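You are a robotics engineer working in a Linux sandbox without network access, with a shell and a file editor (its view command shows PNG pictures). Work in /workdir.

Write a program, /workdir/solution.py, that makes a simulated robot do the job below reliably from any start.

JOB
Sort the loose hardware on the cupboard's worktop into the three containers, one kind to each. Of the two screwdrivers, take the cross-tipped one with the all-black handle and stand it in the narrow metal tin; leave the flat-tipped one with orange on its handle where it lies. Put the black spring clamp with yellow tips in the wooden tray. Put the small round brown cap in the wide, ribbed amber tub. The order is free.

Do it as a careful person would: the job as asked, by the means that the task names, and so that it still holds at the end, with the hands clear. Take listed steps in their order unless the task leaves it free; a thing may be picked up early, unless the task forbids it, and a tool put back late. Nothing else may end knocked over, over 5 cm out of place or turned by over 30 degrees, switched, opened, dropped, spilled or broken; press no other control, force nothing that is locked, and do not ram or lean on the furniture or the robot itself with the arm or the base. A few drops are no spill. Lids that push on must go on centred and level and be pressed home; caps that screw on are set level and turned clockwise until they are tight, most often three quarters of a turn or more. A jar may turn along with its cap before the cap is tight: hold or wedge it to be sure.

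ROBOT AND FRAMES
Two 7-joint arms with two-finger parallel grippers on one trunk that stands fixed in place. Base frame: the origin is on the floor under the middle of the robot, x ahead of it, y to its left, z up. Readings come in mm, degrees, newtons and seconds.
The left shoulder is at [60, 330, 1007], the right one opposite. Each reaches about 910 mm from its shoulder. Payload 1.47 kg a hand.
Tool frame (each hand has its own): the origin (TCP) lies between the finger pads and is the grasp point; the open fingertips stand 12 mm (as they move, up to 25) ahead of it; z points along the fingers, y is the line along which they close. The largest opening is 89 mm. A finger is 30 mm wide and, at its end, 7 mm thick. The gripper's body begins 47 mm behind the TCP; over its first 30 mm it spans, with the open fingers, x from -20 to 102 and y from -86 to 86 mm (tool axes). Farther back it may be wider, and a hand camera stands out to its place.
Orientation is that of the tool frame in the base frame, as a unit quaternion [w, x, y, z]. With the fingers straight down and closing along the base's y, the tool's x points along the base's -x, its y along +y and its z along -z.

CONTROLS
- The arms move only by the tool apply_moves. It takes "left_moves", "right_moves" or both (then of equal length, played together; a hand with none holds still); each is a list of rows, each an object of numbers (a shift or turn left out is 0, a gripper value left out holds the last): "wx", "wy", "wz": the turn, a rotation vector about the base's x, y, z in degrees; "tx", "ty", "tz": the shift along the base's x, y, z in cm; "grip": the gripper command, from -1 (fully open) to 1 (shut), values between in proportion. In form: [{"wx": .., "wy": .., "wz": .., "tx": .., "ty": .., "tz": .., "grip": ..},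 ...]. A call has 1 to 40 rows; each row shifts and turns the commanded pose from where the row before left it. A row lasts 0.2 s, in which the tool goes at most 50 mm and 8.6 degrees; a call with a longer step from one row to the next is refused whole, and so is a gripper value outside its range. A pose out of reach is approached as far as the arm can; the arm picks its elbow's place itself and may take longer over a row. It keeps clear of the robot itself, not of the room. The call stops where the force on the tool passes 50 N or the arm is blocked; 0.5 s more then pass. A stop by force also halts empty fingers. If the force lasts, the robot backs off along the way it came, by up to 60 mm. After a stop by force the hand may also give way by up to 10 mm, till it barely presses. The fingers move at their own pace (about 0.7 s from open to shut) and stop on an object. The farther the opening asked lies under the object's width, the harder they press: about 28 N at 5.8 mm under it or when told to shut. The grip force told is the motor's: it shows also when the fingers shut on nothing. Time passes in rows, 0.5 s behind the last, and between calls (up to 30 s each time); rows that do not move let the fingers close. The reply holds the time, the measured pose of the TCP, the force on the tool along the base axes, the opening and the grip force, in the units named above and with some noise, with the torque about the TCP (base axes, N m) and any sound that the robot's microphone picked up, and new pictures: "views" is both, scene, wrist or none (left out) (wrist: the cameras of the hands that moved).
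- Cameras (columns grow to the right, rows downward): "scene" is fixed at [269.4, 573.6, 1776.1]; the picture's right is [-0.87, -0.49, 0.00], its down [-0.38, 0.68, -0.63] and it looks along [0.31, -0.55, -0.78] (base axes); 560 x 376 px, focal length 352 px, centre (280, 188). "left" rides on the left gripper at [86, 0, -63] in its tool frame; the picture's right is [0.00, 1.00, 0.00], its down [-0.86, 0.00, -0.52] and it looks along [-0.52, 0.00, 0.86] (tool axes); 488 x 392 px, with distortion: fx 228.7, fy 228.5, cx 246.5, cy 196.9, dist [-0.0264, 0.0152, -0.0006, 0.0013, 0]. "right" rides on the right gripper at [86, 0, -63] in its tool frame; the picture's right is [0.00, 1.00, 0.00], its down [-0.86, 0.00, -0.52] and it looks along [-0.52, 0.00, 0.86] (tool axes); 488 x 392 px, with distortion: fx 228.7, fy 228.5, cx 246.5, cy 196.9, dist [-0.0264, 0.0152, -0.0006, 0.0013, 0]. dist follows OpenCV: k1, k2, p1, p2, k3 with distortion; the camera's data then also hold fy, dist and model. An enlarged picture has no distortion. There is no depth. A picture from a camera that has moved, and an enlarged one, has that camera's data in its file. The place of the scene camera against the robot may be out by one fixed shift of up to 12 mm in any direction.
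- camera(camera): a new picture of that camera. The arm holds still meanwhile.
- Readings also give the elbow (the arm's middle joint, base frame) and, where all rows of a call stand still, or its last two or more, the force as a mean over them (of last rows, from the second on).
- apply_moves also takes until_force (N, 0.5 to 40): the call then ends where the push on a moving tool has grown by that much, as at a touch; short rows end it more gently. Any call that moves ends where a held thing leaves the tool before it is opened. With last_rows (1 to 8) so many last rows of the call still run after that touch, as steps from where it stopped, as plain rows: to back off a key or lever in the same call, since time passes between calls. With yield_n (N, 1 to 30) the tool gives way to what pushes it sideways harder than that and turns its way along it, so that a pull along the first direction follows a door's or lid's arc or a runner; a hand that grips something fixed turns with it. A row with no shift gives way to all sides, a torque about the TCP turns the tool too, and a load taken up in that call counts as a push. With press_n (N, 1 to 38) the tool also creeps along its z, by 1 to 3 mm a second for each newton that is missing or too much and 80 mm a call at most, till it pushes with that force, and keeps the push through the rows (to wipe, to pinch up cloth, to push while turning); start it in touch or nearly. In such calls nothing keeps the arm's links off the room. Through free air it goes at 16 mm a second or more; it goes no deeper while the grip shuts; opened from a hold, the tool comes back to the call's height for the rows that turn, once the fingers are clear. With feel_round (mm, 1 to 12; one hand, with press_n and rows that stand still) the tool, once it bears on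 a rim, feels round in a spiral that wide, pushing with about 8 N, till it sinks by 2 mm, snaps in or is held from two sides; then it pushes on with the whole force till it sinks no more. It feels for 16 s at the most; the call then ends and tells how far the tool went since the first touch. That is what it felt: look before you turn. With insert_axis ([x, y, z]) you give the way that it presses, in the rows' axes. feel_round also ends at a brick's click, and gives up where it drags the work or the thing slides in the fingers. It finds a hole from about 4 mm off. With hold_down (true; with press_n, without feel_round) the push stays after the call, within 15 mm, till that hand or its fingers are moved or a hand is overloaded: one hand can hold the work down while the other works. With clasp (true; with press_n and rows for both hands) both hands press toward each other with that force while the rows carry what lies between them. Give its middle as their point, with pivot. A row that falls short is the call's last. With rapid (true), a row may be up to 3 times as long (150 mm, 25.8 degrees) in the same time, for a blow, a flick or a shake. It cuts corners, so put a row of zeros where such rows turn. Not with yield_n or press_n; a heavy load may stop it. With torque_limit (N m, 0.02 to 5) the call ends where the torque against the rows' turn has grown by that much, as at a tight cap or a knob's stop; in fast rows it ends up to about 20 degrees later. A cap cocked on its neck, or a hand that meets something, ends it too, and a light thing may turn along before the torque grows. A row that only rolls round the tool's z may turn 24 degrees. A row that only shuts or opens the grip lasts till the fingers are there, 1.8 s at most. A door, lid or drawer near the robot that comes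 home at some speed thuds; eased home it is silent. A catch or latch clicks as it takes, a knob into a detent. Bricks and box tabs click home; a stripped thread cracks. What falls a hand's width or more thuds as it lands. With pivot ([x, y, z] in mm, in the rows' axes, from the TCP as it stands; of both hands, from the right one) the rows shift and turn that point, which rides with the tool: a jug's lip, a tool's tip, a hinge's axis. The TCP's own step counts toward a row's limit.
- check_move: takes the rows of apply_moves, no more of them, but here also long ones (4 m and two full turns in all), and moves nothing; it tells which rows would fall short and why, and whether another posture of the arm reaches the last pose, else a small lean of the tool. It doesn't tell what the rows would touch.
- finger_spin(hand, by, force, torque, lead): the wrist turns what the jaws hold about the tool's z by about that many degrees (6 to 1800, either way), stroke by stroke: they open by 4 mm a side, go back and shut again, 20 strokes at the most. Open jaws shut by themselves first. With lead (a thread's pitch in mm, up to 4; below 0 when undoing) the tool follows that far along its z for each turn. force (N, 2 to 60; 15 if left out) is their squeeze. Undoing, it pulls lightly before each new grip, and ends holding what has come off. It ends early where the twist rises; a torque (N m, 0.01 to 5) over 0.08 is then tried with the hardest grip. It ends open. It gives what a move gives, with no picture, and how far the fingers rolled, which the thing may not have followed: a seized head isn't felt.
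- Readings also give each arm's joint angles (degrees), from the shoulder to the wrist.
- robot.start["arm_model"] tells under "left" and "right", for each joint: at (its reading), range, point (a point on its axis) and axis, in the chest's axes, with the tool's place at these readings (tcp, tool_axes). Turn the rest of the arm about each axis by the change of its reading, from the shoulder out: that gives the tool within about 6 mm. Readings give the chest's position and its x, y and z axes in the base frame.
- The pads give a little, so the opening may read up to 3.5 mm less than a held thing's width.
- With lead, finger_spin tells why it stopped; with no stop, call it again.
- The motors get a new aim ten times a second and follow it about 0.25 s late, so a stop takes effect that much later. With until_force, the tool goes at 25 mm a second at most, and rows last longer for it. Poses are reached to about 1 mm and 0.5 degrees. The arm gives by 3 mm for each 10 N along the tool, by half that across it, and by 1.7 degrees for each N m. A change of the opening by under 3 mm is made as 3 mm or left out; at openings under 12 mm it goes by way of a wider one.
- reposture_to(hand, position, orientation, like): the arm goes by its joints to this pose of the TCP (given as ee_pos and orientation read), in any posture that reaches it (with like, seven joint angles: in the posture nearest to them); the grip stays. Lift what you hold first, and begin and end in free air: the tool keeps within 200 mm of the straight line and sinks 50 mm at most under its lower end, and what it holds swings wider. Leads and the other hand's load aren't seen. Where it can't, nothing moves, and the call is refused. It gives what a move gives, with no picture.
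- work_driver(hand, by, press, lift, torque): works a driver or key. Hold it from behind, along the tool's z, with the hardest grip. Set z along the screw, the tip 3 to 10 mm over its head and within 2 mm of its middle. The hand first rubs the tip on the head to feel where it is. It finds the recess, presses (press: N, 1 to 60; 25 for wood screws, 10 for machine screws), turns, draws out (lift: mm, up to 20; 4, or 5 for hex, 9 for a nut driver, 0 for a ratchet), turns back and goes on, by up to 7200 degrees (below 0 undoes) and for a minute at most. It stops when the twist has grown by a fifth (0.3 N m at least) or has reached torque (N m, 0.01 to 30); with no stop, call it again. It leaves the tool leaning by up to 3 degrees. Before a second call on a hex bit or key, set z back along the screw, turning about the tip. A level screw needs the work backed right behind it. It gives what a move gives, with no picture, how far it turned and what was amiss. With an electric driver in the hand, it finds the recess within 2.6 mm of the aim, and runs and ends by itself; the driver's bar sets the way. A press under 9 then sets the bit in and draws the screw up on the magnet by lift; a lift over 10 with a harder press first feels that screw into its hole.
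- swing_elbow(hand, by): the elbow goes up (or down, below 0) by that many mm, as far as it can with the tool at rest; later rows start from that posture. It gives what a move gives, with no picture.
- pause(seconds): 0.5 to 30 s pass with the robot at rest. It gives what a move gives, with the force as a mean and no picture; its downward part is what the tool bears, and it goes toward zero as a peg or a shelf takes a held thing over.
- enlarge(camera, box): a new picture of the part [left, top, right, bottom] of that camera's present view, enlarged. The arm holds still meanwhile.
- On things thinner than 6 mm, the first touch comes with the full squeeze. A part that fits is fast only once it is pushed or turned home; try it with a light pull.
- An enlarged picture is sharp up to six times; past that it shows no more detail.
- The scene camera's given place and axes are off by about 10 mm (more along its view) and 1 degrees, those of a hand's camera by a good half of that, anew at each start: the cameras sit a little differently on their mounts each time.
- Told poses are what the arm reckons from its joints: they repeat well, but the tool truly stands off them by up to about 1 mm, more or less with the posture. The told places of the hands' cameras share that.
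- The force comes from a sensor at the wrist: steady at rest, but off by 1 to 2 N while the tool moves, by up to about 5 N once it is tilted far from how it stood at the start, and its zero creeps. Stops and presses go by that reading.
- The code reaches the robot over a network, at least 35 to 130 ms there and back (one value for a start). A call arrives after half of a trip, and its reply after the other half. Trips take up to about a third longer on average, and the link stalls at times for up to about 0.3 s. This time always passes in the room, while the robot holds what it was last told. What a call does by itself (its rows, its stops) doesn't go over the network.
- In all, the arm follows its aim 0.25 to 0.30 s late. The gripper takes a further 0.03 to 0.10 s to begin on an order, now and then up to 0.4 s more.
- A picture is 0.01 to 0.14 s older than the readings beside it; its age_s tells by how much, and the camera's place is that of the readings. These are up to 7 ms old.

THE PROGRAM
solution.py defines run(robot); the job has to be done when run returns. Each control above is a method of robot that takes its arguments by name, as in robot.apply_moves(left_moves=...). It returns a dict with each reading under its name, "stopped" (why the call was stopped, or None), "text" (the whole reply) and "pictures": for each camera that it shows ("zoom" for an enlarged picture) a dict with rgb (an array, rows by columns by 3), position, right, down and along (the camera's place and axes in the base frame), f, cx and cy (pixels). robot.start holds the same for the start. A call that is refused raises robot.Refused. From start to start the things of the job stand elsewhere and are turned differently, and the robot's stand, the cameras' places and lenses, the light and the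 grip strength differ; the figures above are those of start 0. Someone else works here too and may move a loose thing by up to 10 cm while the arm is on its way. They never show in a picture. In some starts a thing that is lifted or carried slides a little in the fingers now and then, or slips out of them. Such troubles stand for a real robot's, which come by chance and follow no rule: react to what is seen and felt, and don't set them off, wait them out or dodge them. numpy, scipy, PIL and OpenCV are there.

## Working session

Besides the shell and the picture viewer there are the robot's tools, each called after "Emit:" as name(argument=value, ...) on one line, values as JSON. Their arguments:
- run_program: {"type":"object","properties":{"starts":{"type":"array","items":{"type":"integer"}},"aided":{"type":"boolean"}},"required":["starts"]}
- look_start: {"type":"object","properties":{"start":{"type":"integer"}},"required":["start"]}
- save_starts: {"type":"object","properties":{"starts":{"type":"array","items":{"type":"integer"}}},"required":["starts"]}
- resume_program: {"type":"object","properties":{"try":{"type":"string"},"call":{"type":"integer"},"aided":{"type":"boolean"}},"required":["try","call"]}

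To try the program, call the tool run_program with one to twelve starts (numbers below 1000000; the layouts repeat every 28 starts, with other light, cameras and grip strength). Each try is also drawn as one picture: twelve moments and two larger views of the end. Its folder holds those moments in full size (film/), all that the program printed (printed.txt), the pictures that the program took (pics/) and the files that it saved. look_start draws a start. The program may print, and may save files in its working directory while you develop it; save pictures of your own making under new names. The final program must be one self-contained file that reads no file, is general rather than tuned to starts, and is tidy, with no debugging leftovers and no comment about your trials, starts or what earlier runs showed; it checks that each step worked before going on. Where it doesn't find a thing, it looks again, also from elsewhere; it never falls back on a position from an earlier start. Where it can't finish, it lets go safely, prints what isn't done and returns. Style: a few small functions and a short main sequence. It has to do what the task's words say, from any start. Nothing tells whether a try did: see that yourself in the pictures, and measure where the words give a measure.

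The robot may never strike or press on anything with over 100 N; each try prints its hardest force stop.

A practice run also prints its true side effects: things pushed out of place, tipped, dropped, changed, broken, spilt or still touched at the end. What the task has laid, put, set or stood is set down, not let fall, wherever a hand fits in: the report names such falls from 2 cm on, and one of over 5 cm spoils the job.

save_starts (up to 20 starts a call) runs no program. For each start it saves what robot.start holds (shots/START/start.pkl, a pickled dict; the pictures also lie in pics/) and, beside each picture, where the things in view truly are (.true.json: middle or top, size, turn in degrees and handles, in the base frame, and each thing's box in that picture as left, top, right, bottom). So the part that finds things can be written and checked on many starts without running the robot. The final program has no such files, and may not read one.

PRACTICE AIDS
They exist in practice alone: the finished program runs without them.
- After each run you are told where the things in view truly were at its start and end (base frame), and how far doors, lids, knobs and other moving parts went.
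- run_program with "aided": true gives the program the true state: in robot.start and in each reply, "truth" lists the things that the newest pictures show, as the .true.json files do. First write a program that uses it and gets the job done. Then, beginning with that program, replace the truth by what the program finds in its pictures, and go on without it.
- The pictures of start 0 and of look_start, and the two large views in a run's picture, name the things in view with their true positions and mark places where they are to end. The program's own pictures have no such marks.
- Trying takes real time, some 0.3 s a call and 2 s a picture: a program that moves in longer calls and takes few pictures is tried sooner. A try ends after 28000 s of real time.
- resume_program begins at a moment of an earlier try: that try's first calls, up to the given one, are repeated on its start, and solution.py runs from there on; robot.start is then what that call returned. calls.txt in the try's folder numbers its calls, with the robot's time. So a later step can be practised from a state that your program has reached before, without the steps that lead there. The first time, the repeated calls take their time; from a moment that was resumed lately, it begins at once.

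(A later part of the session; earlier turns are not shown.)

View /workdir/my/a.png

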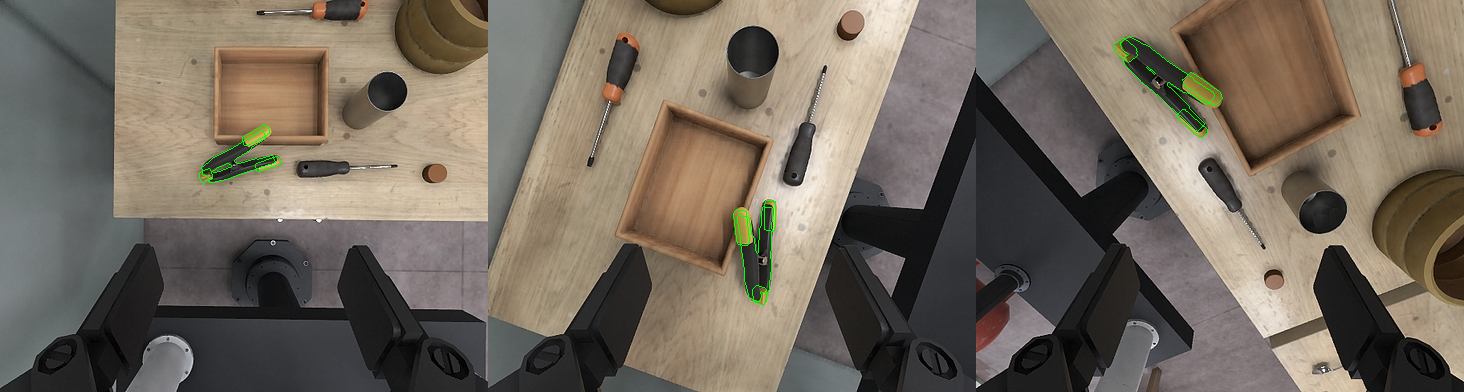

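```bash
cd /workdir && wc -l src/* && cat my/mk.sh && cat src/a_head* src/b_hand*
```

```text
   95 src/a_head.py
  176 src/b_hand.py
  344 src/c_sight.py
  153 src/d_jobs.py
  252 src/e_main.py
 1020 total
cd /workdir; cat src/a_head.py src/b_hand.py src/c_sight.py src/d_jobs.py src/e_main.py > my/clean.py
if [ "$1" = final ]; then cp my/clean.py solution.py; else cat my/clean.py my/dbg.py | sed 's/^    return ((seen & dark).sum(axis=0) \/ (seen.sum(axis=0) + 3)).max() > 0.5/    r=((seen \& dark).sum(axis=0) \/ (seen.sum(axis=0) + 3)).max(); log("SHAFT %.2f"%r); return r > 0.5/' > solution.py; fi; python -m py_compile solution.py; rm -rf __pycache__; wc -l my/clean.py
"""Sort a screwdriver, a spring clamp and a cap into their tin, tray and tub.

Lengths are in mm and angles in degrees, in the robot's base frame unless said otherwise.
"""
from collections import namedtuple
from contextlib import suppress
from itertools import combinations, cycle, product

import cv2
import numpy as np
from scipy import ndimage
from scipy.optimize import least_squares, minimize
from scipy.spatial.transform import Rotation

WORKTOP = 850.0
UP = np.array([0.0, 0.0, 1.0])


class Setback(Exception):
    """A step did not work; the worktop has to be looked at again."""


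# ---------------------------------------------------------------- geometry

def wrap(angle):
    return (angle + 180) % 360 - 180


def heading(yaw):
    return np.array([np.cos(np.radians(yaw)), np.sin(np.radians(yaw)), 0.0])


def bearing(vector):
    return np.degrees(np.arctan2(vector[1], vector[0]))


def turn(x=0.0, y=0.0, z=0.0):
    return Rotation.from_euler("xyz", [x, y, z], degrees=True).as_matrix()


class Frame(namedtuple("Frame", "pos axes")):
    """Place and orientation of a rigid body."""

    def __call__(self, points):
        return np.asarray(points) @ self.axes.T + self.pos

    def __matmul__(self, other):
        return Frame(self(other.pos), self.axes @ other.axes)

    def inverse(self):
        return Frame(-self.axes.T @ self.pos, self.axes.T)

    @property
    def yaw(self):
        return bearing(self.axes[:, 0])

    @property
    def pitch(self):
        return np.degrees(np.arcsin(self.axes[2, 0]))


def small_move(steps):
    """The frame given by three shifts and three turns."""
    return Frame(steps[:3], Rotation.from_rotvec(steps[3:], degrees=True).as_matrix())


def lying(x, y, yaw=0.0, z=WORKTOP):
    return Frame(np.array([x, y, z], float), turn(z=yaw))


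class Pose(namedtuple("Pose", "pos yaw tilt")):
    """A tool pose: its camera side faces yaw, and the fingers lean from straight down toward there by tilt."""

    @property
    def frame(self):
        return Frame(np.asarray(self.pos, float), turn(180, -self.tilt, self.yaw))

    def moved(self, shift):
        return self._replace(pos=np.add(self.pos, shift))

    def raised_to(self, z):
        return self.moved((z - self.pos[2]) * UP)


def line(a, b, n):
    return np.linspace(a, b, n)


def ring(radius, z, n=24):
    return np.array([radius * heading(a) + z * UP for a in np.arange(n) * 360 / n])


def mirrored(points):
    """The points and their mirror images across the x-z plane."""
    return np.vstack([points, np.multiply(points, [1, -1, 1])])


# ---------------------------------------------------------------- the hands

SHOULDER = {"left": np.array([60.0, 330.0, 1007.0]), "right": np.array([60.0, -330.0, 1007.0])}
WRIST = np.array([-76.0, 0.0, -247.0])  # centre of the wrist in the tool frame, the camera facing away from it
WRIST_REACH = 640.0
MAX_YAW = 150.0  # from the arm's own bearing; the last joint ends soon after
POSTURE = [0, -64, -5, 135, 0, 78, -5]  # joint angles of a parked arm with its elbow up
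LENS = np.array([86.0, 0.0, -63.0])
LENS_TILT = 31.0  # the tool's tilt at which its camera looks straight down
FULL_OPENING = 89.0


def finger_reach(opening):
    """How far the fingertips stand ahead of the TCP; they swing on links of 55 mm."""
    return np.sqrt(55**2 - ((opening - 18) / 2) ** 2) - 30


def finger_outline(opening):
    """Convex pieces (pad, bracket, link) of the finger on the tool's +y side, as corner points."""
    y, z = opening / 2, finger_reach(opening)
    elbow = (57 + 0.33 * opening, -38 - 0.38 * opening)
    pad = product((-15, 15), (y, y + 7), (z, z - 40))
    bracket = product((-9, 9), (y + 5, y + 14), (z - 8, z - 45))
    link = [(x, *p) for x in (-13, 13) for p in ((y, z - 42), (y + 19, z - 45), (12, -55), elbow)]
    return [np.array(list(piece), float) for piece in (pad, bracket, link)]


def hand_points(opening):
    """Points on the outside of the hand and the wrist, in the tool frame."""
    edges = [line(a, b, 5) for piece in finger_outline(opening) for a, b in combinations(piece, 2)]
    body = [line((-x, y, z), (x, y, z), 5) for x, z in ((24, -50), (32, -105), (38, -155)) for y in (0, 25, 48)]
    box = list(product((-56,), (0, 19), (-82, -121)))
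    camera = [(x, y, z) for x, z in ((70, -72), (95, -60), (112, -85)) for y in (0, 18)]
    wrist = [ring(52, z, 12) + (x, 0, 0) for x, z in ((0, -190), (0, -250), (-76, -215), (-76, -280))]
    return mirrored(np.vstack(edges + body + wrist + [box, camera]))


def camera_over(x, y, z, yaw=0.0, tilt=LENS_TILT):
    """The tool pose that puts its camera at this place."""
    return Pose(np.array([x, y, z]) - turn(180, -tilt, yaw) @ LENS, yaw, tilt)


class Hand:
    """One arm with its gripper and camera."""

    def __init__(self, robot, side, readings):
        self.robot, self.side, self.readings = robot, side, readings
        self.outward = np.sign(SHOULDER[side][1])
        self.mount_error = np.zeros(6)
        self.wood_tint = None
        self.squeezing = False

    def call(self, control, **arguments):
        try:
            reply = getattr(self.robot, control)(**arguments)
        except self.robot.Refused as refusal:
            raise Setback(f"the {self.side} arm refused a call ({refusal})") from None
        self.readings.update(reply)
        return reply

    @property
    def opening(self):
        return self.readings[self.side + "_width"]

    @property
    def holding(self):
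        return self.squeezing and self.opening > 3

    @property
    def frame(self):
        w, x, y, z = self.readings[self.side + "_orientation"]
        return Frame(np.array(self.readings[self.side + "_ee_pos"]), Rotation.from_quat([x, y, z, w]).as_matrix())

    @property
    def pose(self):
        pos, axes = self.frame
        return Pose(pos, bearing(axes[:, 1]) + 90, np.degrees(np.arctan2(axes[2, 0], -axes[2, 2])))

    def parts(self):
        """Convex pieces of the fingers, the gripper's body and the arm, as they stand now."""
        fingers = [piece * (1, side, 1) for piece in finger_outline(self.opening) for side in (1, -1)]
        body = np.array(list(product((-40, 40), (-55, 55), (-62, -250))))
        return [self.frame(piece) for piece in fingers + [body]]

    def arm_bearing(self, pos):
        return bearing(np.subtract(pos, SHOULDER[self.side]))

    def twist(self, pose):
        """How far the last joint is turned from its middle, roughly."""
        return wrap(pose.yaw - self.arm_bearing(pose.frame(WRIST * UP)))

    def stretch(self, pose):
        """The distance from the shoulder to the wrist."""
        to_axis = pose.frame(WRIST * UP) - SHOULDER[self.side]
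        along = pose.frame.axes[:, 2]
        side = np.cross(np.cross(UP, heading(bearing(to_axis))), along)
        return np.linalg.norm(to_axis + abs(WRIST[0]) * side / np.linalg.norm(side))

    def reaches(self, pose):
        return abs(self.twist(pose)) < MAX_YAW and self.stretch(pose) < WRIST_REACH

    def within_reach(self, pose):
        """The pose, drawn back toward the shoulder as far as the arm needs."""
        back = -5 * heading(self.arm_bearing(pose.frame(WRIST * UP)))
        return next((p for p in (pose.moved(i * back) for i in range(60)) if self.stretch(p) < WRIST_REACH), pose)

    def between(self, a, b, step=45.0, sweep=8.0):
        """Poses from a to b; the yaw goes the way round that the last joint allows."""
        spin = self.twist(b) - self.twist(a)
        spin += wrap(b.yaw - a.yaw - spin)
        shift, lean = np.subtract(b.pos, a.pos), b.tilt - a.tilt
        n = int(np.ceil(max(np.linalg.norm(shift) / step, np.hypot(spin, lean) / sweep, 1)))
        return [Pose(a.pos + shift * t, a.yaw + spin * t, a.tilt + lean * t) for t in np.arange(1, n + 1) / n]

    def rows(self, route, **pace):
        rows, last = [], self.frame
        for a, b in zip([self.pose, *route], route):
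            for pose in self.between(a, b, **pace):
                now = pose.frame
                spin = Rotation.from_matrix(now.axes @ last.axes.T).as_rotvec(degrees=True)
                rows.append(dict(zip(("tx", "ty", "tz", "wx", "wy", "wz"), map(float, (*(now.pos - last.pos) / 10, *spin)))))
                last = now
        return rows

    def can_follow(self, *route):
        rows = self.rows(route, step=400, sweep=35)
        return "fall short" not in self.call("check_move", **{self.side + "_moves": rows[:40]})["text"]

    def follow(self, *route, until_force=None, **pace):
        """Move along the route; returns why the arm stopped early, or None."""
        rows = self.rows(route, **pace)
        guard = {"until_force": until_force} if until_force else {}
        for i in range(0, len(rows), 40):
            stopped = self.call("apply_moves", **{self.side + "_moves": rows[i:i + 40]}, **guard)["stopped"]
            if stopped:
                return stopped
        return None

    def move(self, *route, **pace):
        """Move through free air, and make sure that the tool arrives."""
        stopped = self.follow(*route, **pace)
        (pos, axes), goal = self.frame, route[-1].frame
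        if stopped or np.linalg.norm(pos - goal.pos) > 8 or np.linalg.norm(axes - goal.axes) > 0.1:
            raise Setback(f"the {self.side} hand did not arrive ({stopped or 'out of reach'})")

    def feel_toward(self, goal, force=4.0):
        """Go slowly until the goal or a touch; returns how far short of the goal the tool is."""
        for _ in range(4):
            before = self.frame.pos
            if not self.follow(goal, until_force=force, step=4.5, sweep=2) or np.linalg.norm(self.frame.pos - before) < 2:
                break
        return np.linalg.norm(self.frame.pos - goal.pos)

    def open_to(self, opening):
        if self.squeezing or abs(opening - self.opening) > 2:
            self.squeezing = opening == 0
            self.call("apply_moves", **{self.side + "_moves": [{"grip": float(max(1 - 2 * opening / FULL_OPENING, -1))}]})

    def rise(self, height=250.0):
        """Go straight up, clear of everything; a thing that has just slipped out may stop the first go."""
        for _ in range(2):
            if self.pose.pos[2] < WORKTOP + height - 25:
                self.follow(self.within_reach(self.pose.raised_to(WORKTOP + height)))

    def park(self):
        """Go up and aside, by the joints where possible, so that elbow and wrist come back to their usual posture."""
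        aside = camera_over(350, 370 * self.outward, WORKTOP + 440)
        if np.linalg.norm(self.pose.pos - aside.pos) > 10:
            self.rise(310)
            x, y, z, w = Rotation.from_matrix(aside.frame.axes).as_quat()
            try:
                self.call("reposture_to", hand=self.side, position=aside.pos.tolist(), orientation=[w, x, y, z], like=POSTURE)
            except Setback:
                self.follow(aside)
```

```bash
cd /workdir && cat src/c_sight*
```

```text
# ---------------------------------------------------------------- the things

def wall(a, b, half, height, foot=0):
    """Corner points of an upright wall from a to b with round ends."""
    return np.vstack([ring(half, z, 24 if half > 12 else 8) + (*end, 0) for end in (a, b) for z in (foot, height)])


def turned(*profile):
    """Corner points of a round part of a screwdriver, from its (x, radius) pairs."""
    return np.vstack([ring(radius, x, 12)[:, ::-1] + SHAFT_HEIGHT * UP for x, radius in profile])


def both_arms(*walls):
    return [((a, side * b), (c, side * d), *size) for (a, b), (c, d), *size in walls for side in (1, -1)]


SHAFT_HEIGHT = 15.5
BUTT = np.array([-106.0, 0.0, SHAFT_HEIGHT])
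MIDDLE = (0, 0), (0, 0)

# The room that each thing takes up, as walls in its own frame: x points to a tool's tip, z up from the worktop.
SOLIDS = {
    "tub": [(*MIDDLE, 92, 115)],
    "tray": both_arms(((-101, 81), (101, 81), 4, 50)) + [((x, -81), (x, 81), 4, 50) for x in (-101, 101)],
    "tin": [(*MIDDLE, 32, 100)],
    "clamp": both_arms(((-79, 41), (-43, 36), 8, 26), ((-60, 32), (-10, 21), 8, 26), ((-10, 21), (30, 20), 7, 26),
                       ((30, 20), (63, 2), 7, 26), ((0, 0), (0, 20), 10, 26)),
    "flat screwdriver": [((-90, 0), (-15, 0), 17, 31), ((0, 0), (96, 0), 3, 19)],
    "screwdriver": [((-90, 0), (-15, 0), 17, 31), ((0, 0), (96, 0), 3, 19)],
    "cap": [(*MIDDLE, 19, 16)],
    "standing screwdriver": [(*MIDDLE, 45, 210)],
    "first place": [],
}
FLOOR = {"tin": 3.0, "tray": 8.0, "tub": 12.0}
DEPTH = {name: SOLIDS[name][0][3] - floor for name, floor in FLOOR.items()}

# What the cameras see of each thing: convex pieces by colour.
LOOKS = {
    "tub": {"brown": [np.vstack([ring(radius, z, 32) for radius, z in ((86, 0), (91, 20), (91, 100), (86, 115))])]},
    "tray": {"brown": [np.array(list(product((-105, 105), (-85, 85), (0, 50))))]},
    "tin": {"black": [ring(31, 100)]},
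    "clamp": {"black": [wall(*w) for w in both_arms(((-72, 33), (-35, 26), 4, 20, 5), ((-40, 26), (-3, 20), 7, 20, 5),
                                                     ((-3, 20), (28, 19), 7, 20, 5), ((28, 19), (54, 12), 6, 20, 5), ((0, 11), (0, 14), 7, 18, 7))],
              "yellow": [wall(*w) for w in both_arms(((-80, 41), (-42, 37), 6, 20, 7), ((51, 3), (67, 3), 4, 21, 5))]},
    "flat screwdriver": {"orange": [turned((-108, 9), (-101, 16), (-91, 17)), turned((-27, 14), (-7, 15), (-2, 8))],
                         "black": [turned((-91, 17), (-45, 17), (-27, 14))],
                         "steel": [turned((0, 4), (98, 4))]},
    "screwdriver": {"black": [turned((-106, 9), (-98, 16), (-45, 16), (-22, 12)), turned((-22, 12), (-5, 14), (0, 8))],
                    "steel": [turned((0, 3), (98, 3))]},
    "cap": {"red-brown": [wall(*MIDDLE, 19, 16)]},
}
LOOKS["handle"] = {"black": LOOKS["screwdriver"]["black"]}
LOOSE = ("tub", "tray", "tin", "clamp", "flat screwdriver", "screwdriver", "cap")
ROUND = ("tub", "tin", "cap")


def gaps(points, things):
    """For each wall of the things, how far the points are beside it and above it."""
    for name, frame in things.items():
        local = frame.inverse()(points)
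        for a, b, half, height in SOLIDS[name]:
            span, offset = np.subtract(b, a), local[:, :2] - a
            along = np.clip(offset @ span / max(span @ span, 1), 0, 1)
            yield np.linalg.norm(offset - along[:, None] * span, axis=1) - half, local[:, 2] - height


def clearance(points, things):
    """The least distance from these points to any of the things; below 0 where they overlap."""
    return min((np.maximum(beside, above).min() for beside, above in gaps(points, things)), default=np.inf)


def solid_points(name):
    """Points round a thing, in its own frame."""
    return np.vstack([line((*a, z), (*b, z), 6) + rim for a, b, half, height in SOLIDS[name]
                      for z in (0, height) for rim in ring(half, 0, 6)])


def without(things, *names):
    return {name: frame for name, frame in things.items() if name not in names}


def solid_pieces(things):
    return [frame(wall(*solid)) for name, frame in things.items() for solid in SOLIDS[name]]


def tipped(name, frame, roll, pitch):
    """The thing at this place, tipped so and touching the worktop."""
    axes = turn(roll, pitch, frame.yaw)
    return Frame(np.array([*frame.pos[:2], WORKTOP - (solid_points(name) @ axes[2]).min()]), axes)


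# ---------------------------------------------------------------- pictures

def ramp(value, low, high):
    return np.clip((value - low) / (high - low), 0, 1)


def blur(image, sigma):
    return cv2.GaussianBlur(image, (0, 0), sigma)


def silhouette(outlines, shape):
    """A picture that is 1 inside the convex hulls of these sets of pixels."""
    mask = np.zeros(shape, np.uint8)
    for pixels in outlines:
        if len(pixels) > 2:
            cv2.fillConvexPoly(mask, cv2.convexHull(np.round(16 * pixels).astype(np.int32)), 1, cv2.LINE_8, 4)
    return mask.astype(np.float32)


def surround_contrast(image, seen, sigma):
    """How much each pixel stands out from those around it, as far as they are seen."""
    return seen * (image - blur(image * seen, sigma) / (blur(seen, sigma) + 1e-3))


MAP_STEP = 3.0
MAP_CORNER = np.array([330.0, -480.0])


def map_points(z, step=MAP_STEP):
    """A level grid over the space in front of the robot."""
    x, y = np.meshgrid(np.arange(0, 700, step), np.arange(0, 1040, step), indexing="ij")
    return np.dstack([x + MAP_CORNER[0], y + MAP_CORNER[1], np.full(x.shape, z)])


class View:
    """A picture from a hand's camera, sorted into colours by comparing it with the worktop's wood."""

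    def __init__(self, picture, hand, robot_parts):
        self.hand, self.robot_parts = hand, robot_parts
        self.told = Frame(np.array(picture["position"]), np.c_[picture["right"], picture["down"], picture["along"]])
        self.focal, self.centre = picture["f"], np.array([picture["cx"], picture["cy"]]) - 0.5
        logs = np.log(blur(picture["rgb"].astype(np.float32), 0.8) + 4)
        light, tint = logs.mean(axis=2), logs[..., :2] - logs[..., 1:]
        if hand.wood_tint is None:
            hand.wood_tint = np.nanmedian(self.sample(tint, map_points(WORKTOP)[65:165, 50:270], np.nan), axis=(0, 1))
        red, gold = np.moveaxis(tint - hand.wood_tint, 2, 0)
        woody = (abs(red) < 0.06) & (abs(gold) < 0.1) & (light > np.median(light))
        self.light = light - (np.median(light[woody]) if woody.mean() > 0.02 else np.percentile(light, 90))
        self.colours = {
            "wood": ((abs(red) < 0.07) & (abs(gold) < 0.13) & (self.light > -0.6)).astype(np.float32),
            "steel": (ramp(-red - gold, 0, 0.25) + ramp(-self.light, 0, 0.8)) / 2,
            "black": ramp(-self.light, 0.35, 0.8) * ramp(-red - gold, -0.08, 0.08),
            "brown": ramp(red + gold, 0.08, 0.24),
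            "red-brown": ramp(red, 0.02, 0.3),
            "yellow": ramp(gold - red, 0.12, 0.35),
            "orange": ramp(red, 0.22, 0.38),
        }

    def camera(self, mount_error=None):
        return self.told @ small_move(self.hand.mount_error if mount_error is None else mount_error)

    def project(self, local):
        return self.centre + self.focal * local[..., :2] / np.maximum(local[..., 2:], 3)

    def pixels(self, points):
        return self.project(self.camera().inverse()(points))

    def on_worktop(self, pixels, mount_error):
        pos, axes = self.camera(mount_error)
        rays = np.c_[(pixels - self.centre) / self.focal, np.ones(len(pixels))] @ axes.T
        return pos + rays * (WORKTOP - pos[2]) / rays[:, 2:]

    def sample(self, image, points, outside=0.0):
        return cv2.remap(image, self.pixels(points).astype(np.float32), None, cv2.INTER_LINEAR, borderValue=(outside,) * 4)

    def seen(self, others):
        """1 where neither the robot nor any of these other things is in the picture."""
        to_camera = self.camera().inverse()
        pieces = [to_camera(piece) for piece in self.robot_parts + solid_pieces(others)]
        hidden = silhouette([self.project(piece[piece[:, 2] > 3]) for piece in pieces], self.light.shape)
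        return 1 - cv2.dilate(hidden, np.ones((5, 5)))


def grain_matches(a, b, reach, step=1.5, half=14):
    """Pixels of two views that show the same patch of wood grain."""
    points, grains, bare = map_points(WORKTOP, step), [], True
    for view in (a, b):
        light = view.sample(view.light, points)
        grains.append(blur(light, 1) - blur(light, 4))
        bare &= ndimage.minimum_filter(view.sample(view.colours["wood"], points) > 0.9, 41, mode="constant")
    here, there = [], []
    for i, j in 12 * np.argwhere(bare[::12, ::12]):
        patch, area = (cv2.getRectSubPix(grain, (2 * r + 1,) * 2, (float(j), float(i))) for grain, r in zip(grains, (half, half + reach)))
        likeness = cv2.matchTemplate(area, patch, cv2.TM_CCOEFF_NORMED)
        p, q = np.unravel_index(likeness.argmax(), likeness.shape)
        if likeness[p, q] > 0.65 and 0 < min(p, q) and max(p, q) < 2 * reach:
            peak = [k + (w - u) / (4 * v - 2 * u - 2 * w) for k, (u, v, w) in ((p, likeness[p - 1:p + 2, q]), (q, likeness[p, q - 1:q + 2]))]
            here.append(points[i, j])
            there.append(points[i, j] + step * np.array([peak[0] - reach, peak[1] - reach, 0]))
    return a.pixels(np.reshape(here, (-1, 3))), b.pixels(np.reshape(there, (-1, 3)))


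def calibrate(hand, views):
    """Find how the camera really sits on the hand: then the wood grain of all its views lines up."""
    def misfit(error):
        gaps = [(a.on_worktop(u, error) - b.on_worktop(v, error))[:, :2].ravel() for a, b, u, v in matches]
        return np.concatenate(gaps + [error / [5, 5, 5, 0.5, 0.5, 0.5]])

    for reach in (14, 4):
        matches = [(a, b, *grain_matches(a, b, reach)) for a, b in combinations(views, 2)]
        for loss in ("soft_l1", "cauchy"):
            hand.mount_error = least_squares(misfit, hand.mount_error, loss=loss, f_scale=0.6).x


# ---------------------------------------------------------------- finding the things

Sighting = namedtuple("Sighting", "frame score share")  # score: 1 for a perfect likeness; share: how much of it is seen
UNSEEN = Sighting(None, 0.0, 0.0)
LYING, PINCHED = [0, 1, 5], [0, 2, 4]  # which of the three shifts and three turns a thing can make
PROPPED = {"clamp": [0, 1, 2, 3, 4, 5], "screwdriver": [0, 1, 2, 4, 5]}
TIPPINGS = {"clamp": [(45, 0), (-45, 0), (0, 20), (0, -20)], "screwdriver": [(0, 15), (0, -15)]}  # first guesses of roll and pitch


class Patch:
    """The part of a view round a thing, at a scale that shows outlines as sharp as `detail` mm."""
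    SIGMA = 5

    def __init__(self, view, seen, name, frame, detail):
        self.view, self.looks, self.to_camera = view, LOOKS[name], view.camera().inverse()
        local = self.to_camera(frame(np.vstack(sum(self.looks.values(), []))))
        self.depth, self.share = np.median(local[:, 2]), 0.0
        self.zoom = self.SIGMA * self.depth / (detail * view.focal)
        low, high = (np.clip(f(view.project(local), axis=0), -300, 800) * self.zoom for f in (np.min, np.max))
        if local[:, 2].min() < 20 or view.sample(seen, frame(np.vstack(sum(self.looks.values(), [])))[None]).max() < 0.1:
            return
        self.corner, size = low - 5 * self.SIGMA, np.ceil(high - low + 10 * self.SIGMA).astype(int)
        self.seen = self.cut(seen, size)
        self.contrast = {colour: surround_contrast(self.cut(view.colours[colour], size), self.seen, self.SIGMA) for colour in self.looks}
        drawn = sum(self.draw(frame).values())
        outline = cv2.morphologyEx(np.minimum(drawn, 1), cv2.MORPH_GRADIENT, np.ones((3, 3)))
        self.share = np.vdot(outline, self.seen) / (outline.sum() + 1)

    def cut(self, image, size):
        image = blur(image, 0.4 / self.zoom) if self.zoom < 0.8 else image
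        return cv2.warpAffine(image, np.c_[self.zoom * np.eye(2), -self.corner], tuple(size))

    def draw(self, frame):
        to_camera = self.to_camera @ frame
        return {colour: silhouette([self.view.project(to_camera(piece)) * self.zoom - self.corner for piece in pieces], self.seen.shape)
                for colour, pieces in self.looks.items()}

    def likeness(self, frame):
        return sum(np.vdot(mask, self.contrast[colour]) for colour, mask in self.draw(frame).items())

    def moments(self, frame):
        """For each colour, the sums for correlating the thing's own contrast with the picture's near it."""
        drawn, sums = self.draw(frame), []
        around = blur(sum(drawn.values()), self.SIGMA) > 0.02
        for colour, mask in drawn.items():
            near = around & (blur(drawn["black"], self.SIGMA) < 0.02) if colour == "steel" else around
            own, shown = (blur(image, self.SIGMA / 2)[near] for image in (surround_contrast(mask, self.seen, self.SIGMA), self.contrast[colour]))
            sums.append([own @ shown, own @ own, shown @ shown])
        return np.array(sums)


def fit(name, frame, views, others, freedom=LYING, axes=None):
    """Shift and turn the thing, along these axes or level ones, until its outlines lie on those in the views."""
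    axes = turn(z=frame.yaw) if axes is None else axes
    freedom = [axis for axis in freedom if axis != 5 or name not in ROUND]
    seen = [view.seen(others) for view in views]

    def patches(detail):
        usable = [p for p in (Patch(view, part, name, frame, detail) for view, part in zip(views, seen)) if p.share > 0.2]
        return sorted(usable, key=lambda p: p.depth / p.share)[:4]

    def moved(steps):
        return Frame(frame.pos, axes) @ small_move(steps @ np.eye(6)[freedom]) @ Frame(np.zeros(3), axes.T @ frame.axes)

    for detail in (9, 3.5):
        best = patches(detail)
        if best:
            simplex = np.eye(len(freedom) + 1, len(freedom), -1) * 0.7 * detail
            frame = moved(minimize(lambda steps: -sum(p.likeness(moved(steps)) / p.depth for p in best), simplex[0], method="Nelder-Mead",
                                   options={"initial_simplex": simplex, "xatol": detail / 15, "fatol": np.inf}).x)
    best = patches(6)
    if not best:
        return Sighting(frame, 0.0, 0.0)
    both, own, shown = sum(p.moments(frame) for p in best).T
    correlations = np.maximum(both / np.sqrt(own * (shown + 0.02 * own) + 1e-6), 0)
    return Sighting(frame, correlations.prod() ** (1 / len(correlations)), max(p.share for p in best))


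def likely_places(name, views, others, height=0.0, near=None, count=8):
    """The frames at which the thing, lying this high over the worktop, looks most like a map made from the views."""
    looks, seen = LOOKS[name], [view.seen(others) for view in views]
    top = np.vstack(sum(looks.values(), []))[:, 2].max()
    points = map_points(WORKTOP + height + (top if name in FLOOR else top / 2))
    weights = [view.sample(part, points) for view, part in zip(views, seen)]
    covered = np.minimum(sum(weights), 1)
    maps = {colour: sum(w * view.sample(view.colours[colour], points) for view, w in zip(views, weights)) / (sum(weights) + 1e-3)
            for colour in [*looks, "wood"]}
    contrast = {colour: surround_contrast(maps[colour], covered, 3) for colour in looks}
    yaws, scores = [0] if name in ROUND else range(0, 360, 8), []
    for yaw in yaws:
        masks = {colour: silhouette([lying(0, 0, yaw)(piece)[:, 1::-1] / MAP_STEP + 48 for piece in pieces], (97, 97))
                 for colour, pieces in looks.items()}
        scores.append(sum(cv2.filter2D(contrast[colour], -1, mask, borderType=cv2.BORDER_CONSTANT) for colour, mask in masks.items()))
    allowed = blur(maps["wood"], 25) > 0.1 if near is None else np.linalg.norm((points - near)[..., :2], axis=2) < 65
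    best = np.max(scores, axis=0) * allowed
    peaks = np.argwhere((best == ndimage.maximum_filter(best, 15)) & (best > 0.55 * best.max()))
    return [lying(*points[i, j, :2], yaws[np.argmax([score[i, j] for score in scores])], WORKTOP + height)
            for i, j in sorted(peaks, key=lambda peak: -best[tuple(peak)])[:count]]


def locate(name, frame, views, others):
    """Fit the thing near this frame: lying flat or, if that looks clearly more like it, propped up on a neighbour."""
    flat = fit(name, lying(*frame.pos[:2], frame.yaw), views, others)
    if name not in PROPPED or not 0.15 < flat.score < 0.72 or clearance(flat.frame(solid_points(name)), others) > 10:
        return flat
    guesses = [frame] + [tipped(name, flat.frame, *angles) for angles in TIPPINGS[name]]
    propped = max((fit(name, guess, views, others, PROPPED[name]) for guess in guesses), key=lambda sighting: sighting.score)
    return propped if propped.score > flat.score + 0.08 else flat


def amount(colour, points, views, others):
    """How much of this colour the views show at these points, from 0 to 1."""
    seen = [view.sample(view.seen(others), points[None]) for view in views]
    return sum(np.vdot(part, view.sample(view.colours[colour], points[None])) for view, part in zip(views, seen)) / (np.sum(seen) + 1e-3)


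def is_black_screwdriver(sighting, views, others):
    """Tell it from the one with orange on its handle, and from dark edges: its shaft has wood on both sides."""
    handle, *flanks = (sighting.frame(line((a, y, SHAFT_HEIGHT), (b, y, SHAFT_HEIGHT), 30)) for a, b, y in ((-106, 0, 0), (12, 50, 8), (12, 50, -8)))
    wood = min(amount("wood", flank, views, others) + amount("brown", flank, views, others) for flank in flanks)
    return amount("orange", handle, views, others) < 0.12 and (wood > 0.5 or sighting.score > 0.7)


def search(name, views, others):
    """The best sighting of the thing anywhere in these views."""
    found = [locate(name, frame, views, others) for frame in likely_places(name, views, others)]
    found = [s for s in found if s.share > 0.5 and (name != "screwdriver" or is_black_screwdriver(s, views, others))]
    return max(found, key=lambda s: s.score, default=UNSEEN)


def shaft_stands_in(tin, views):
    """Whether slanting views show a thin dark line that rises out of the tin, at any lean that the tin allows."""
    tips = np.array([(x, y, 205.0) for x, y in product(range(-33, 34, 3), repeat=2)])
    shafts = tin(line(40 * UP, tips, 30)[15:])
    seen = np.vstack([view.sample(view.seen({"tin": tin}), shafts) > 0.5 for view in views])
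    dark = np.vstack([view.sample(cv2.morphologyEx(view.light, cv2.MORPH_BLACKHAT, np.ones((17, 17))), shafts) > 0.22 for view in views])
    return ((seen & dark).sum(axis=0) / (seen.sum(axis=0) + 3)).max() > 0.5
```

```bash
cd /workdir && cat src/d_jobs* src/e_main*
```

```text
# ---------------------------------------------------------------- room for the hand

MARGIN = 22.0  # kept between a travelling hand, with its load, and everything else
NO_LOAD = np.empty((0, 3))


def free_route(hand, things, goal, load=NO_LOAD, lowest=0.0):
    """Poses from the hand's place to one over the goal, each lifted just enough to pass over the things."""
    start, shape = hand.pose, np.vstack([hand_points(hand.opening), load])
    poses, route = [start, *hand.between(start, goal, step=30)], []
    for t, pose in zip(np.linspace(0, 1, len(poses)), poses):
        pose = hand.within_reach(pose.raised_to(max(start.pos[2] + t**3 * (goal.pos[2] - start.pos[2]), lowest)))
        points = pose.frame(shape)
        lifts = [(MARGIN - above - 3 * np.maximum(beside - MARGIN, 0)).max() for beside, above in gaps(points, things)]
        route.append(hand.within_reach(pose.moved(max(0, WORKTOP + MARGIN - points[:, 2].min(), *lifts) * UP)))
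    return route


# ---------------------------------------------------------------- choosing a grasp

Grasp = namedtuple("Grasp", "pose width cost")
Plan = namedtuple("Plan", "job hand grasp opening place")
HOVER = 100.0


def pinch(point, yaw, tilt, width, cost, floor):
    """The grasp whose pads meet this point, with the closed fingertips just over the floor."""
    lean = np.radians(tilt)
    z = floor + 2.5 + finger_reach(width) * np.cos(lean) + 14 * abs(np.sin(lean))
    pos = point - (z - point[2]) * np.tan(lean) * heading(yaw)
    return Grasp(Pose(np.array([*pos[:2], z]), yaw, tilt), width, cost)


def cap_grasps(cap):
    for yaw, tilt in product(range(-180, 180, 15), (17, 21, 25, 29)):
        yield pinch(cap((0, 0, 9)) + 4 * heading(yaw), yaw, tilt, 38, (tilt - 17) / 2, cap.pos[2])


def clamp_grasps(clamp):
    """Across the body near the pivot, or else on one of the two handles."""
    spots = [(4, 0, 0, 58, 0), (18, 0, 0, 56, 3), (-44, 32, -12, 20, 20), (-44, -32, 12, 20, 20)]
    for (x, y, angle, width, cost), flip, tilt in product(spots, (0, 180), (0, 12, 24, 36, -12)):
        point = clamp((x, y, 12))
        yield pinch(point, clamp.yaw + angle + flip, tilt, width, cost + abs(tilt - 12) / 8, point[2] - 12)


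def screwdriver_grasps(driver):
    """On the shaft, so that the handle can go all the way down into the tin."""
    for x, tilt in product((20, 32, 44, 56, 68), (-16, -8, 0)):
        point = driver((x, 0, SHAFT_HEIGHT))
        yield pinch(point, driver.yaw, driver.pitch + tilt, 6, (x - 20) / 6 + (tilt + 16) / 6, point[2] - SHAFT_HEIGHT)


def handle_grasps(driver):
    """On the screwdriver's handle, which does for laying it elsewhere."""
    for x, flip, tilt in product((-50, -70, -88), (0, 180), (0, 15, 30, -15)):
        point = driver((x, 0, SHAFT_HEIGHT))
        yield pinch(point, driver.yaw + flip, tilt, 32, abs(x + 50) / 10 + abs(tilt) / 10, point[2] - SHAFT_HEIGHT + 3)


# ---------------------------------------------------------------- choosing how to set down

def level_tilt(held):
    """The tool's tilt at which the held thing is level, as it lay."""
    return np.degrees(np.arctan2(held.axes[0, 2], -held.axes[2, 2]))


def laying(held, yaw, slant, point, spot):
    """The tool pose that turns the held thing to this yaw, this far from level, with this point of it at the spot."""
    pose = Pose(np.zeros(3), 0, level_tilt(held) + slant)
    pose = pose._replace(yaw=yaw - (pose.frame @ held).yaw)
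    return pose.moved(spot - (pose.frame @ held)(point))


def tub_places(hand, tub, held):
    """The hand only fits with its widest part in the tub's middle and its camera over the rim."""
    for swing, slant in product((0, 20, -20), (0, 4)):
        pose = Pose(tub((0, 0, 105)), hand.arm_bearing(tub.pos) + swing, min(level_tilt(held) + slant, 30))
        along, depth = pose.frame.axes[:, 2], pose.frame(held.pos)[2] - tub.pos[2] - FLOOR["tub"]
        yield pose.moved(-along * depth / along[2]), abs(swing) / 10 + 2 * slant


def tray_places(hand, tray, held):
    """The clamp lies level, about along the tray and in its middle."""
    for flip, swing, slant, nearer in product((0, 180), (0, 12, -12, 24, -24), (0, 5), (0, 9, 18)):
        spot = tray((0, 0, FLOOR["tray"] + slant)) - nearer * heading(hand.arm_bearing(tray.pos))
        pose = laying(held, tray.yaw + flip + swing, slant, (-8, 0, 0), spot)
        room = clearance((pose.frame @ held)(solid_points("clamp")), {"tray": tray})
        if room > 6:
            yield pose, max(16 - room, 0) / 4 + abs(swing) / 24 + 2 * slant


def tin_places(hand, tin, held):
    """The screwdriver stands upright on its butt in the tin's middle."""
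    for swing in (0, 15, -15, 30, -30, 45, -45):
        pose = Pose(np.zeros(3), hand.arm_bearing(tin.pos) + swing, level_tilt(held) + 90)
        yield pose.moved(tin((0, 0, FLOOR["tin"])) - (pose.frame @ held)(BUTT)), abs(swing) / 15


def worktop_places(hand, spot, held):
    """The thing lies flat at this spot, either way round."""
    for flip in (0, 180):
        yield laying(held, spot.yaw + flip, 0, (0, 0, 0), spot.pos), 0


Job = namedtuple("Job", "thing container grasps other_grasps places")
JOBS = [Job("clamp", "tray", clamp_grasps, clamp_grasps, tray_places),
        Job("cap", "tub", cap_grasps, cap_grasps, tub_places),
        Job("screwdriver", "tin", screwdriver_grasps, handle_grasps, tin_places)]


def entry(job, place):
    """The pose from which the thing is lowered into its container, just over the rim."""
    axis = place.frame.axes[:, 2] if job.container == "tub" else -UP
    return place.moved(axis * (DEPTH.get(job.container, 10) + MARGIN + 3) / axis[2])


def strain(hand, *poses):
    """The cost of bringing the last joint or the stretch of the arm near its end."""
    twist, stretch = max(abs(hand.twist(pose)) for pose in poses), max(map(hand.stretch, poses))
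    return max(twist - 60, 0) / 25 + max(stretch - 520, 0) / 30 + max(stretch - WRIST_REACH + 30, 0) / 3


def best_place(hand, job, things, held, opening, yaw):
    """The (cost, pose) of the best way to set the held thing down, the hand now facing yaw; None if there is none."""
    others, shape = without(things, job.thing, "tub" if job.container == "tub" else None), hand_points(opening + 8)
    options = [(cost + strain(hand, pose, entry(job, pose)) + abs(wrap(pose.yaw - yaw)) / 60, pose)
               for pose, cost in job.places(hand, things[job.container], held) if hand.reaches(pose) and hand.reaches(entry(job, pose))]
    rooms = [(cost, pose, clearance(pose.frame(shape), others)) for cost, pose in sorted(options, key=lambda option: option[0])[:12]]
    return min(((cost + max(12 - room, 0), pose) for cost, pose, room in rooms if room > 0), key=lambda option: option[0], default=None)


def plans(hands, job, things):
    """All ways to do the job that leave the hand room, the best one first."""
    thing, found = things[job.thing], []
    for grasp in job.grasps(thing):
        able = [hand for hand in hands if hand.reaches(grasp.pose) and hand.reaches(grasp.pose.moved(HOVER * UP))]
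        if not able:
            continue
        rooms = []
        for gap in (13, 9, 5):
            opening = min(grasp.width + 2 * gap, FULL_OPENING)
            points = grasp.pose.frame(hand_points(opening))
            rooms.append((min(clearance(points, without(things, job.thing)), clearance(points, {job.thing: thing}) + 2), opening))
        room, opening = max(rooms)
        for hand in able if room > 1 else []:
            place = best_place(hand, job, things, grasp.pose.frame.inverse() @ thing, grasp.width, grasp.pose.yaw)
            if place:
                cost = grasp.cost + place[0] + strain(hand, grasp.pose) + 2 * max(8 - room, 0)
                found.append((cost, Plan(job, hand, grasp, opening, place[1])))
    return [plan for _, plan in sorted(found, key=lambda option: option[0])]


# ---------------------------------------------------------------- keeping track of the worktop

ROUNDS, GOES = 2, 6  # every job gets this many goes in each round
LIKE = 0.42  # the least score at which a thing counts as seen
SURVEY = [(670, 170, 440, 0, 31), (470, 220, 440, 0, 31), (600, 170, 350, -70, 31), (600, 170, 350, 60, 10)]
SURVEY_SHIFTS = [(0, 0, 0), (-50, 90, 0), (0, -90, 20)]


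class Bench:
    """The two hands, and where they last saw each thing."""

    def __init__(self, robot):
        readings = dict(robot.start)
        self.hands = [Hand(robot, side, readings) for side in SHOULDER]
        self.things, self.first_places, self.put_away = {}, {}, set()
        self.shifts = cycle(SURVEY_SHIFTS)

    def other(self, hand):
        return self.hands[hand is self.hands[0]]

    def knows(self, job):
        return job.thing in self.things and job.container in self.things

    def park(self):
        for hand in self.hands:
            hand.park()

    def travel(self, hand, goal, load=NO_LOAD, exactly=True):
        """Go to the goal, or to a free pose near it, by the lowest route that the arm can follow."""
        for lowest in WORKTOP + np.array([0, 150, 260]):
            route = free_route(hand, self.things, goal, load, lowest) + [goal] * exactly
            if hand.can_follow(*route):
                return hand.move(*route)
        raise Setback(f"the {hand.side} arm has no free way")

    def look(self, hand, pose=None):
        if pose:
            hand.rise()
            self.travel(hand, pose, exactly=False)
            hand.open_to(FULL_OPENING)
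        picture = hand.call("enlarge", camera=hand.side, box=[0, 0, 488, 392])["pictures"]["zoom"]
        return View(picture, hand, [part for each in self.hands for part in each.parts()])

    def look_down(self, spot, ahead=0.0):
        """Look at this spot from above with the nearer hand, the other one out of the way."""
        hand = self.hands[int(spot[1] < 0)]
        self.other(hand).park()
        return self.look(hand, camera_over(spot[0] + ahead, spot[1], WORKTOP + 340, hand.arm_bearing(spot) / 2))

    def look_across(self, hand, container, facing):
        """Look at a container from the side of the other hand, which works there."""
        target = self.things[container]((0, 0, 110))
        eye = target + 290 * heading(facing + 90 * hand.outward) - 50 * heading(facing) + 220 * UP
        return self.look(hand, camera_over(*eye, bearing(target - eye), LENS_TILT + 45))

    def survey(self):
        """Look over the whole worktop with both cameras, from other places each time."""
        views, shift = [], next(self.shifts)
        for hand in self.hands:
            self.other(hand).park()
            own = []
            for *eye, yaw, tilt in SURVEY:
                x, y, z = np.add(eye, shift)
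                own.append(self.look(hand, camera_over(x, y * hand.outward, WORKTOP + z, yaw * hand.outward, tilt)))
            calibrate(hand, own)
            views += own
        self.update(views)

    def update(self, views, names=LOOSE, hiding=None):
        """Correct the places of these things; one that is not where it was is searched for, or else forgotten."""
        for name in (name for name in names if name not in self.put_away):
            others = {**without(self.things, name), **(hiding or {})}
            if name in self.things:
                sighting = locate(name, self.things[name], views, others)
                if sighting.share < 0.5:
                    continue
            if name not in self.things or sighting.score < LIKE + 0.15:
                known = [sighting] if name in self.things else []
                sighting = max(known + [search(name, views, others)], key=lambda s: s.score)
            if sighting.score > LIKE:
                self.things[name] = sighting.frame
                self.first_places.setdefault(name, sighting.frame)
            else:
                self.things.pop(name, None)


# ---------------------------------------------------------------- the steps of a job

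def look_closely(bench, job):
    """Look at the thing from two places above it, and again if it has moved."""
    for _ in range(3):
        spot = bench.things[job.thing].pos
        bench.update([bench.look_down(spot, ahead) for ahead in (90, 0)])
        if not bench.knows(job) or np.linalg.norm(bench.things[job.thing].pos - spot) < 30:
            return


def choose_plan(bench, job):
    """Choose how to put the thing away or, if it lies too awkwardly for that, how to lay it where it first lay."""
    things, first_place = bench.things, bench.first_places[job.thing]
    options = [job]
    if np.linalg.norm(things[job.thing].pos - first_place.pos) > 10:
        options.append(job._replace(container="first place", grasps=job.other_grasps, places=worktop_places))
    for option in options:
        for plan in plans(bench.hands, option, {**things, "first place": first_place})[:12]:
            hover = plan.grasp.pose.moved(HOVER * UP)
            if plan.hand.can_follow(hover, plan.grasp.pose, hover, entry(option, plan.place), plan.place):
                return plan
    del things[job.thing]
    raise Setback(f"there is no room to take the {job.thing}")


def check_still_there(bench, hand, name):
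    before = bench.things[name]
    now, score, _ = fit(name, before, [bench.look(hand)], without(bench.things, name))
    if score < 0.25 or np.linalg.norm(now.pos - before.pos) > 13 or abs(wrap(now.yaw - before.yaw)) > 10:
        raise Setback(f"the {name} is no longer where it lay")


def pick_up(bench, plan):
    """Close the fingers on the thing; returns its frame in the hand."""
    job, hand, grasp, *_ = plan
    bench.other(hand).park()
    hand.open_to(plan.opening)
    bench.travel(hand, grasp.pose.moved(HOVER * UP))
    check_still_there(bench, hand, job.thing)
    if hand.feel_toward(grasp.pose) > 8:
        raise Setback(f"the fingers met something on their way to the {job.thing}")
    check_still_there(bench, hand, job.thing)
    hand.open_to(0)
    if not hand.holding or abs(hand.opening - grasp.width) > 3 + grasp.width / 8:
        hand.open_to(plan.opening)
        raise Setback(f"the fingers did not close on the {job.thing}")
    return hand.frame.inverse() @ bench.things.pop(job.thing)


def check_held(bench, job, hand, held, views):
    """Make sure that the hand still has the thing; returns its frame in the hand, where it may have slid."""
    if not hand.holding:
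        raise Setback(f"the {job.thing} slipped out of the fingers")
    name = {"clamp": "clamp", "screwdriver": "handle"}.get(job.thing)
    dark_behind = {name: frame for name, frame in bench.things.items() if name == "tin"}
    sighting = fit(name, hand.frame @ held, views, dark_behind, PINCHED, hand.frame.axes) if name else UNSEEN
    return hand.frame.inverse() @ sighting.frame if sighting.score > LIKE else held


def line_up(bench, job, hand, held):
    """Bring the thing over its container, looking at both until they are in line; returns the pose for setting it down."""
    for looks in range(5):
        option = job.container in bench.things and best_place(hand, job, bench.things, held, hand.opening, hand.pose.yaw)
        if not option:
            raise Setback(f"the {job.container} is not in reach")
        place = option[1]
        lined_up = looks and np.linalg.norm((entry(job, place).frame @ held).pos - hand.frame(held.pos)) < 10
        bench.travel(hand, entry(job, place), held(solid_points(job.thing)))
        if lined_up:
            return place
        facing = place.yaw if job.container == "tin" else hand.arm_bearing(place.pos)
        views = [bench.look_across(bench.other(hand), job.container, facing), bench.look(hand)]
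        held = check_held(bench, job, hand, held, views[:1] if job.container == "tin" else views)
        bench.update(views, [job.container], {job.thing: hand.frame @ held})
    raise Setback(f"the {job.thing} does not line up with the {job.container}")


def set_down(bench, job, hand, place):
    """Lower the thing until it rests in the container, let go and draw the hand out."""
    above = entry(job, place)
    down = (place.pos - above.pos) / np.linalg.norm(place.pos - above.pos)
    if hand.feel_toward(place.moved(15 * down), force=3) > 15 + 16 or not hand.holding:
        hand.follow(above, step=10)
        raise Setback(f"the {job.thing} did not come to rest in the {job.container}")
    hand.open_to(hand.opening + 8)
    if job.container == "tin":
        bench.things["standing screwdriver"] = bench.things["tin"]
        hand.open_to(80)
        hand.follow(hand.pose.moved(-85 * heading(hand.pose.yaw)), step=10)
    else:
        hand.feel_toward(above, force=6)
    hand.rise()


def check_put_away(bench, job):
    """Look at the container, and note the thing as put away if it is in there."""
    name, container = job.thing, bench.things[job.container]
    views = [bench.look_down(container.pos, ahead) for ahead in (-130, -90)]
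    if name == "screwdriver":
        name, inside = "standing screwdriver", [container] if shaft_stands_in(container, views) else []
        bench.things.pop(name, None)
    else:
        found = [fit(name, frame, views, {}) for frame in likely_places(name, views, {}, FLOOR[job.container], container.pos)]
        inside = [frame for frame, score, _ in found if score > LIKE and np.linalg.norm((frame.pos - container.pos)[:2]) < 65]
    if inside:
        bench.things[name] = inside[0]
        bench.put_away.add(job.thing)


def lay_down(bench, plan, held, pose):
    """Lay the held thing on the worktop and let go."""
    hand = plan.hand
    with suppress(Setback):
        bench.travel(hand, pose.moved(35 * UP), held(solid_points(plan.job.thing)), exactly=False)
    if hand.holding:
        hand.feel_toward(hand.pose.raised_to(pose.pos[2] - 10), force=3)
        hand.open_to(plan.opening)


def move_thing(bench, job, plan):
    """Carry out the plan; a thing that cannot be put away is laid down again."""
    hand, held = plan.hand, pick_up(bench, plan)
    try:
        hand.move(hand.pose.moved(30 * UP), step=15)
        held = check_held(bench, job, hand, held, [bench.look(hand)] if job.thing == "clamp" else [])
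        if plan.job is job:
            set_down(bench, job, hand, line_up(bench, job, hand, held))
        else:
            lay_down(bench, plan, held, plan.place)
    except Setback:
        if hand.holding:
            lay_down(bench, plan, held, plan.grasp.pose)
        raise


def do_job(bench, job):
    """One go at getting the thing into its container."""
    bench.park()
    if not bench.knows(job):
        bench.survey()
    if bench.knows(job):
        look_closely(bench, job)
    if not bench.knows(job):
        raise Setback(f"the {job.thing} or the {job.container} was not found")
    move_thing(bench, job, choose_plan(bench, job))


def run(robot):
    bench, troubles = Bench(robot), {}
    for job in [job for _ in range(ROUNDS) for job in JOBS for _ in range(GOES)]:
        if job.thing in bench.put_away:
            continue
        try:
            do_job(bench, job)
        except Setback as setback:
            troubles[job.thing] = setback
        if job.thing not in bench.things and job.container in bench.things:
            with suppress(Setback):
                check_put_away(bench, job)
    bench.park()
    for job in JOBS:
        if job.thing not in bench.put_away:
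            print(f"Not done: the {job.thing} is not in the {job.container} ({troubles.get(job.thing, 'it is not to be seen there')}).")
```

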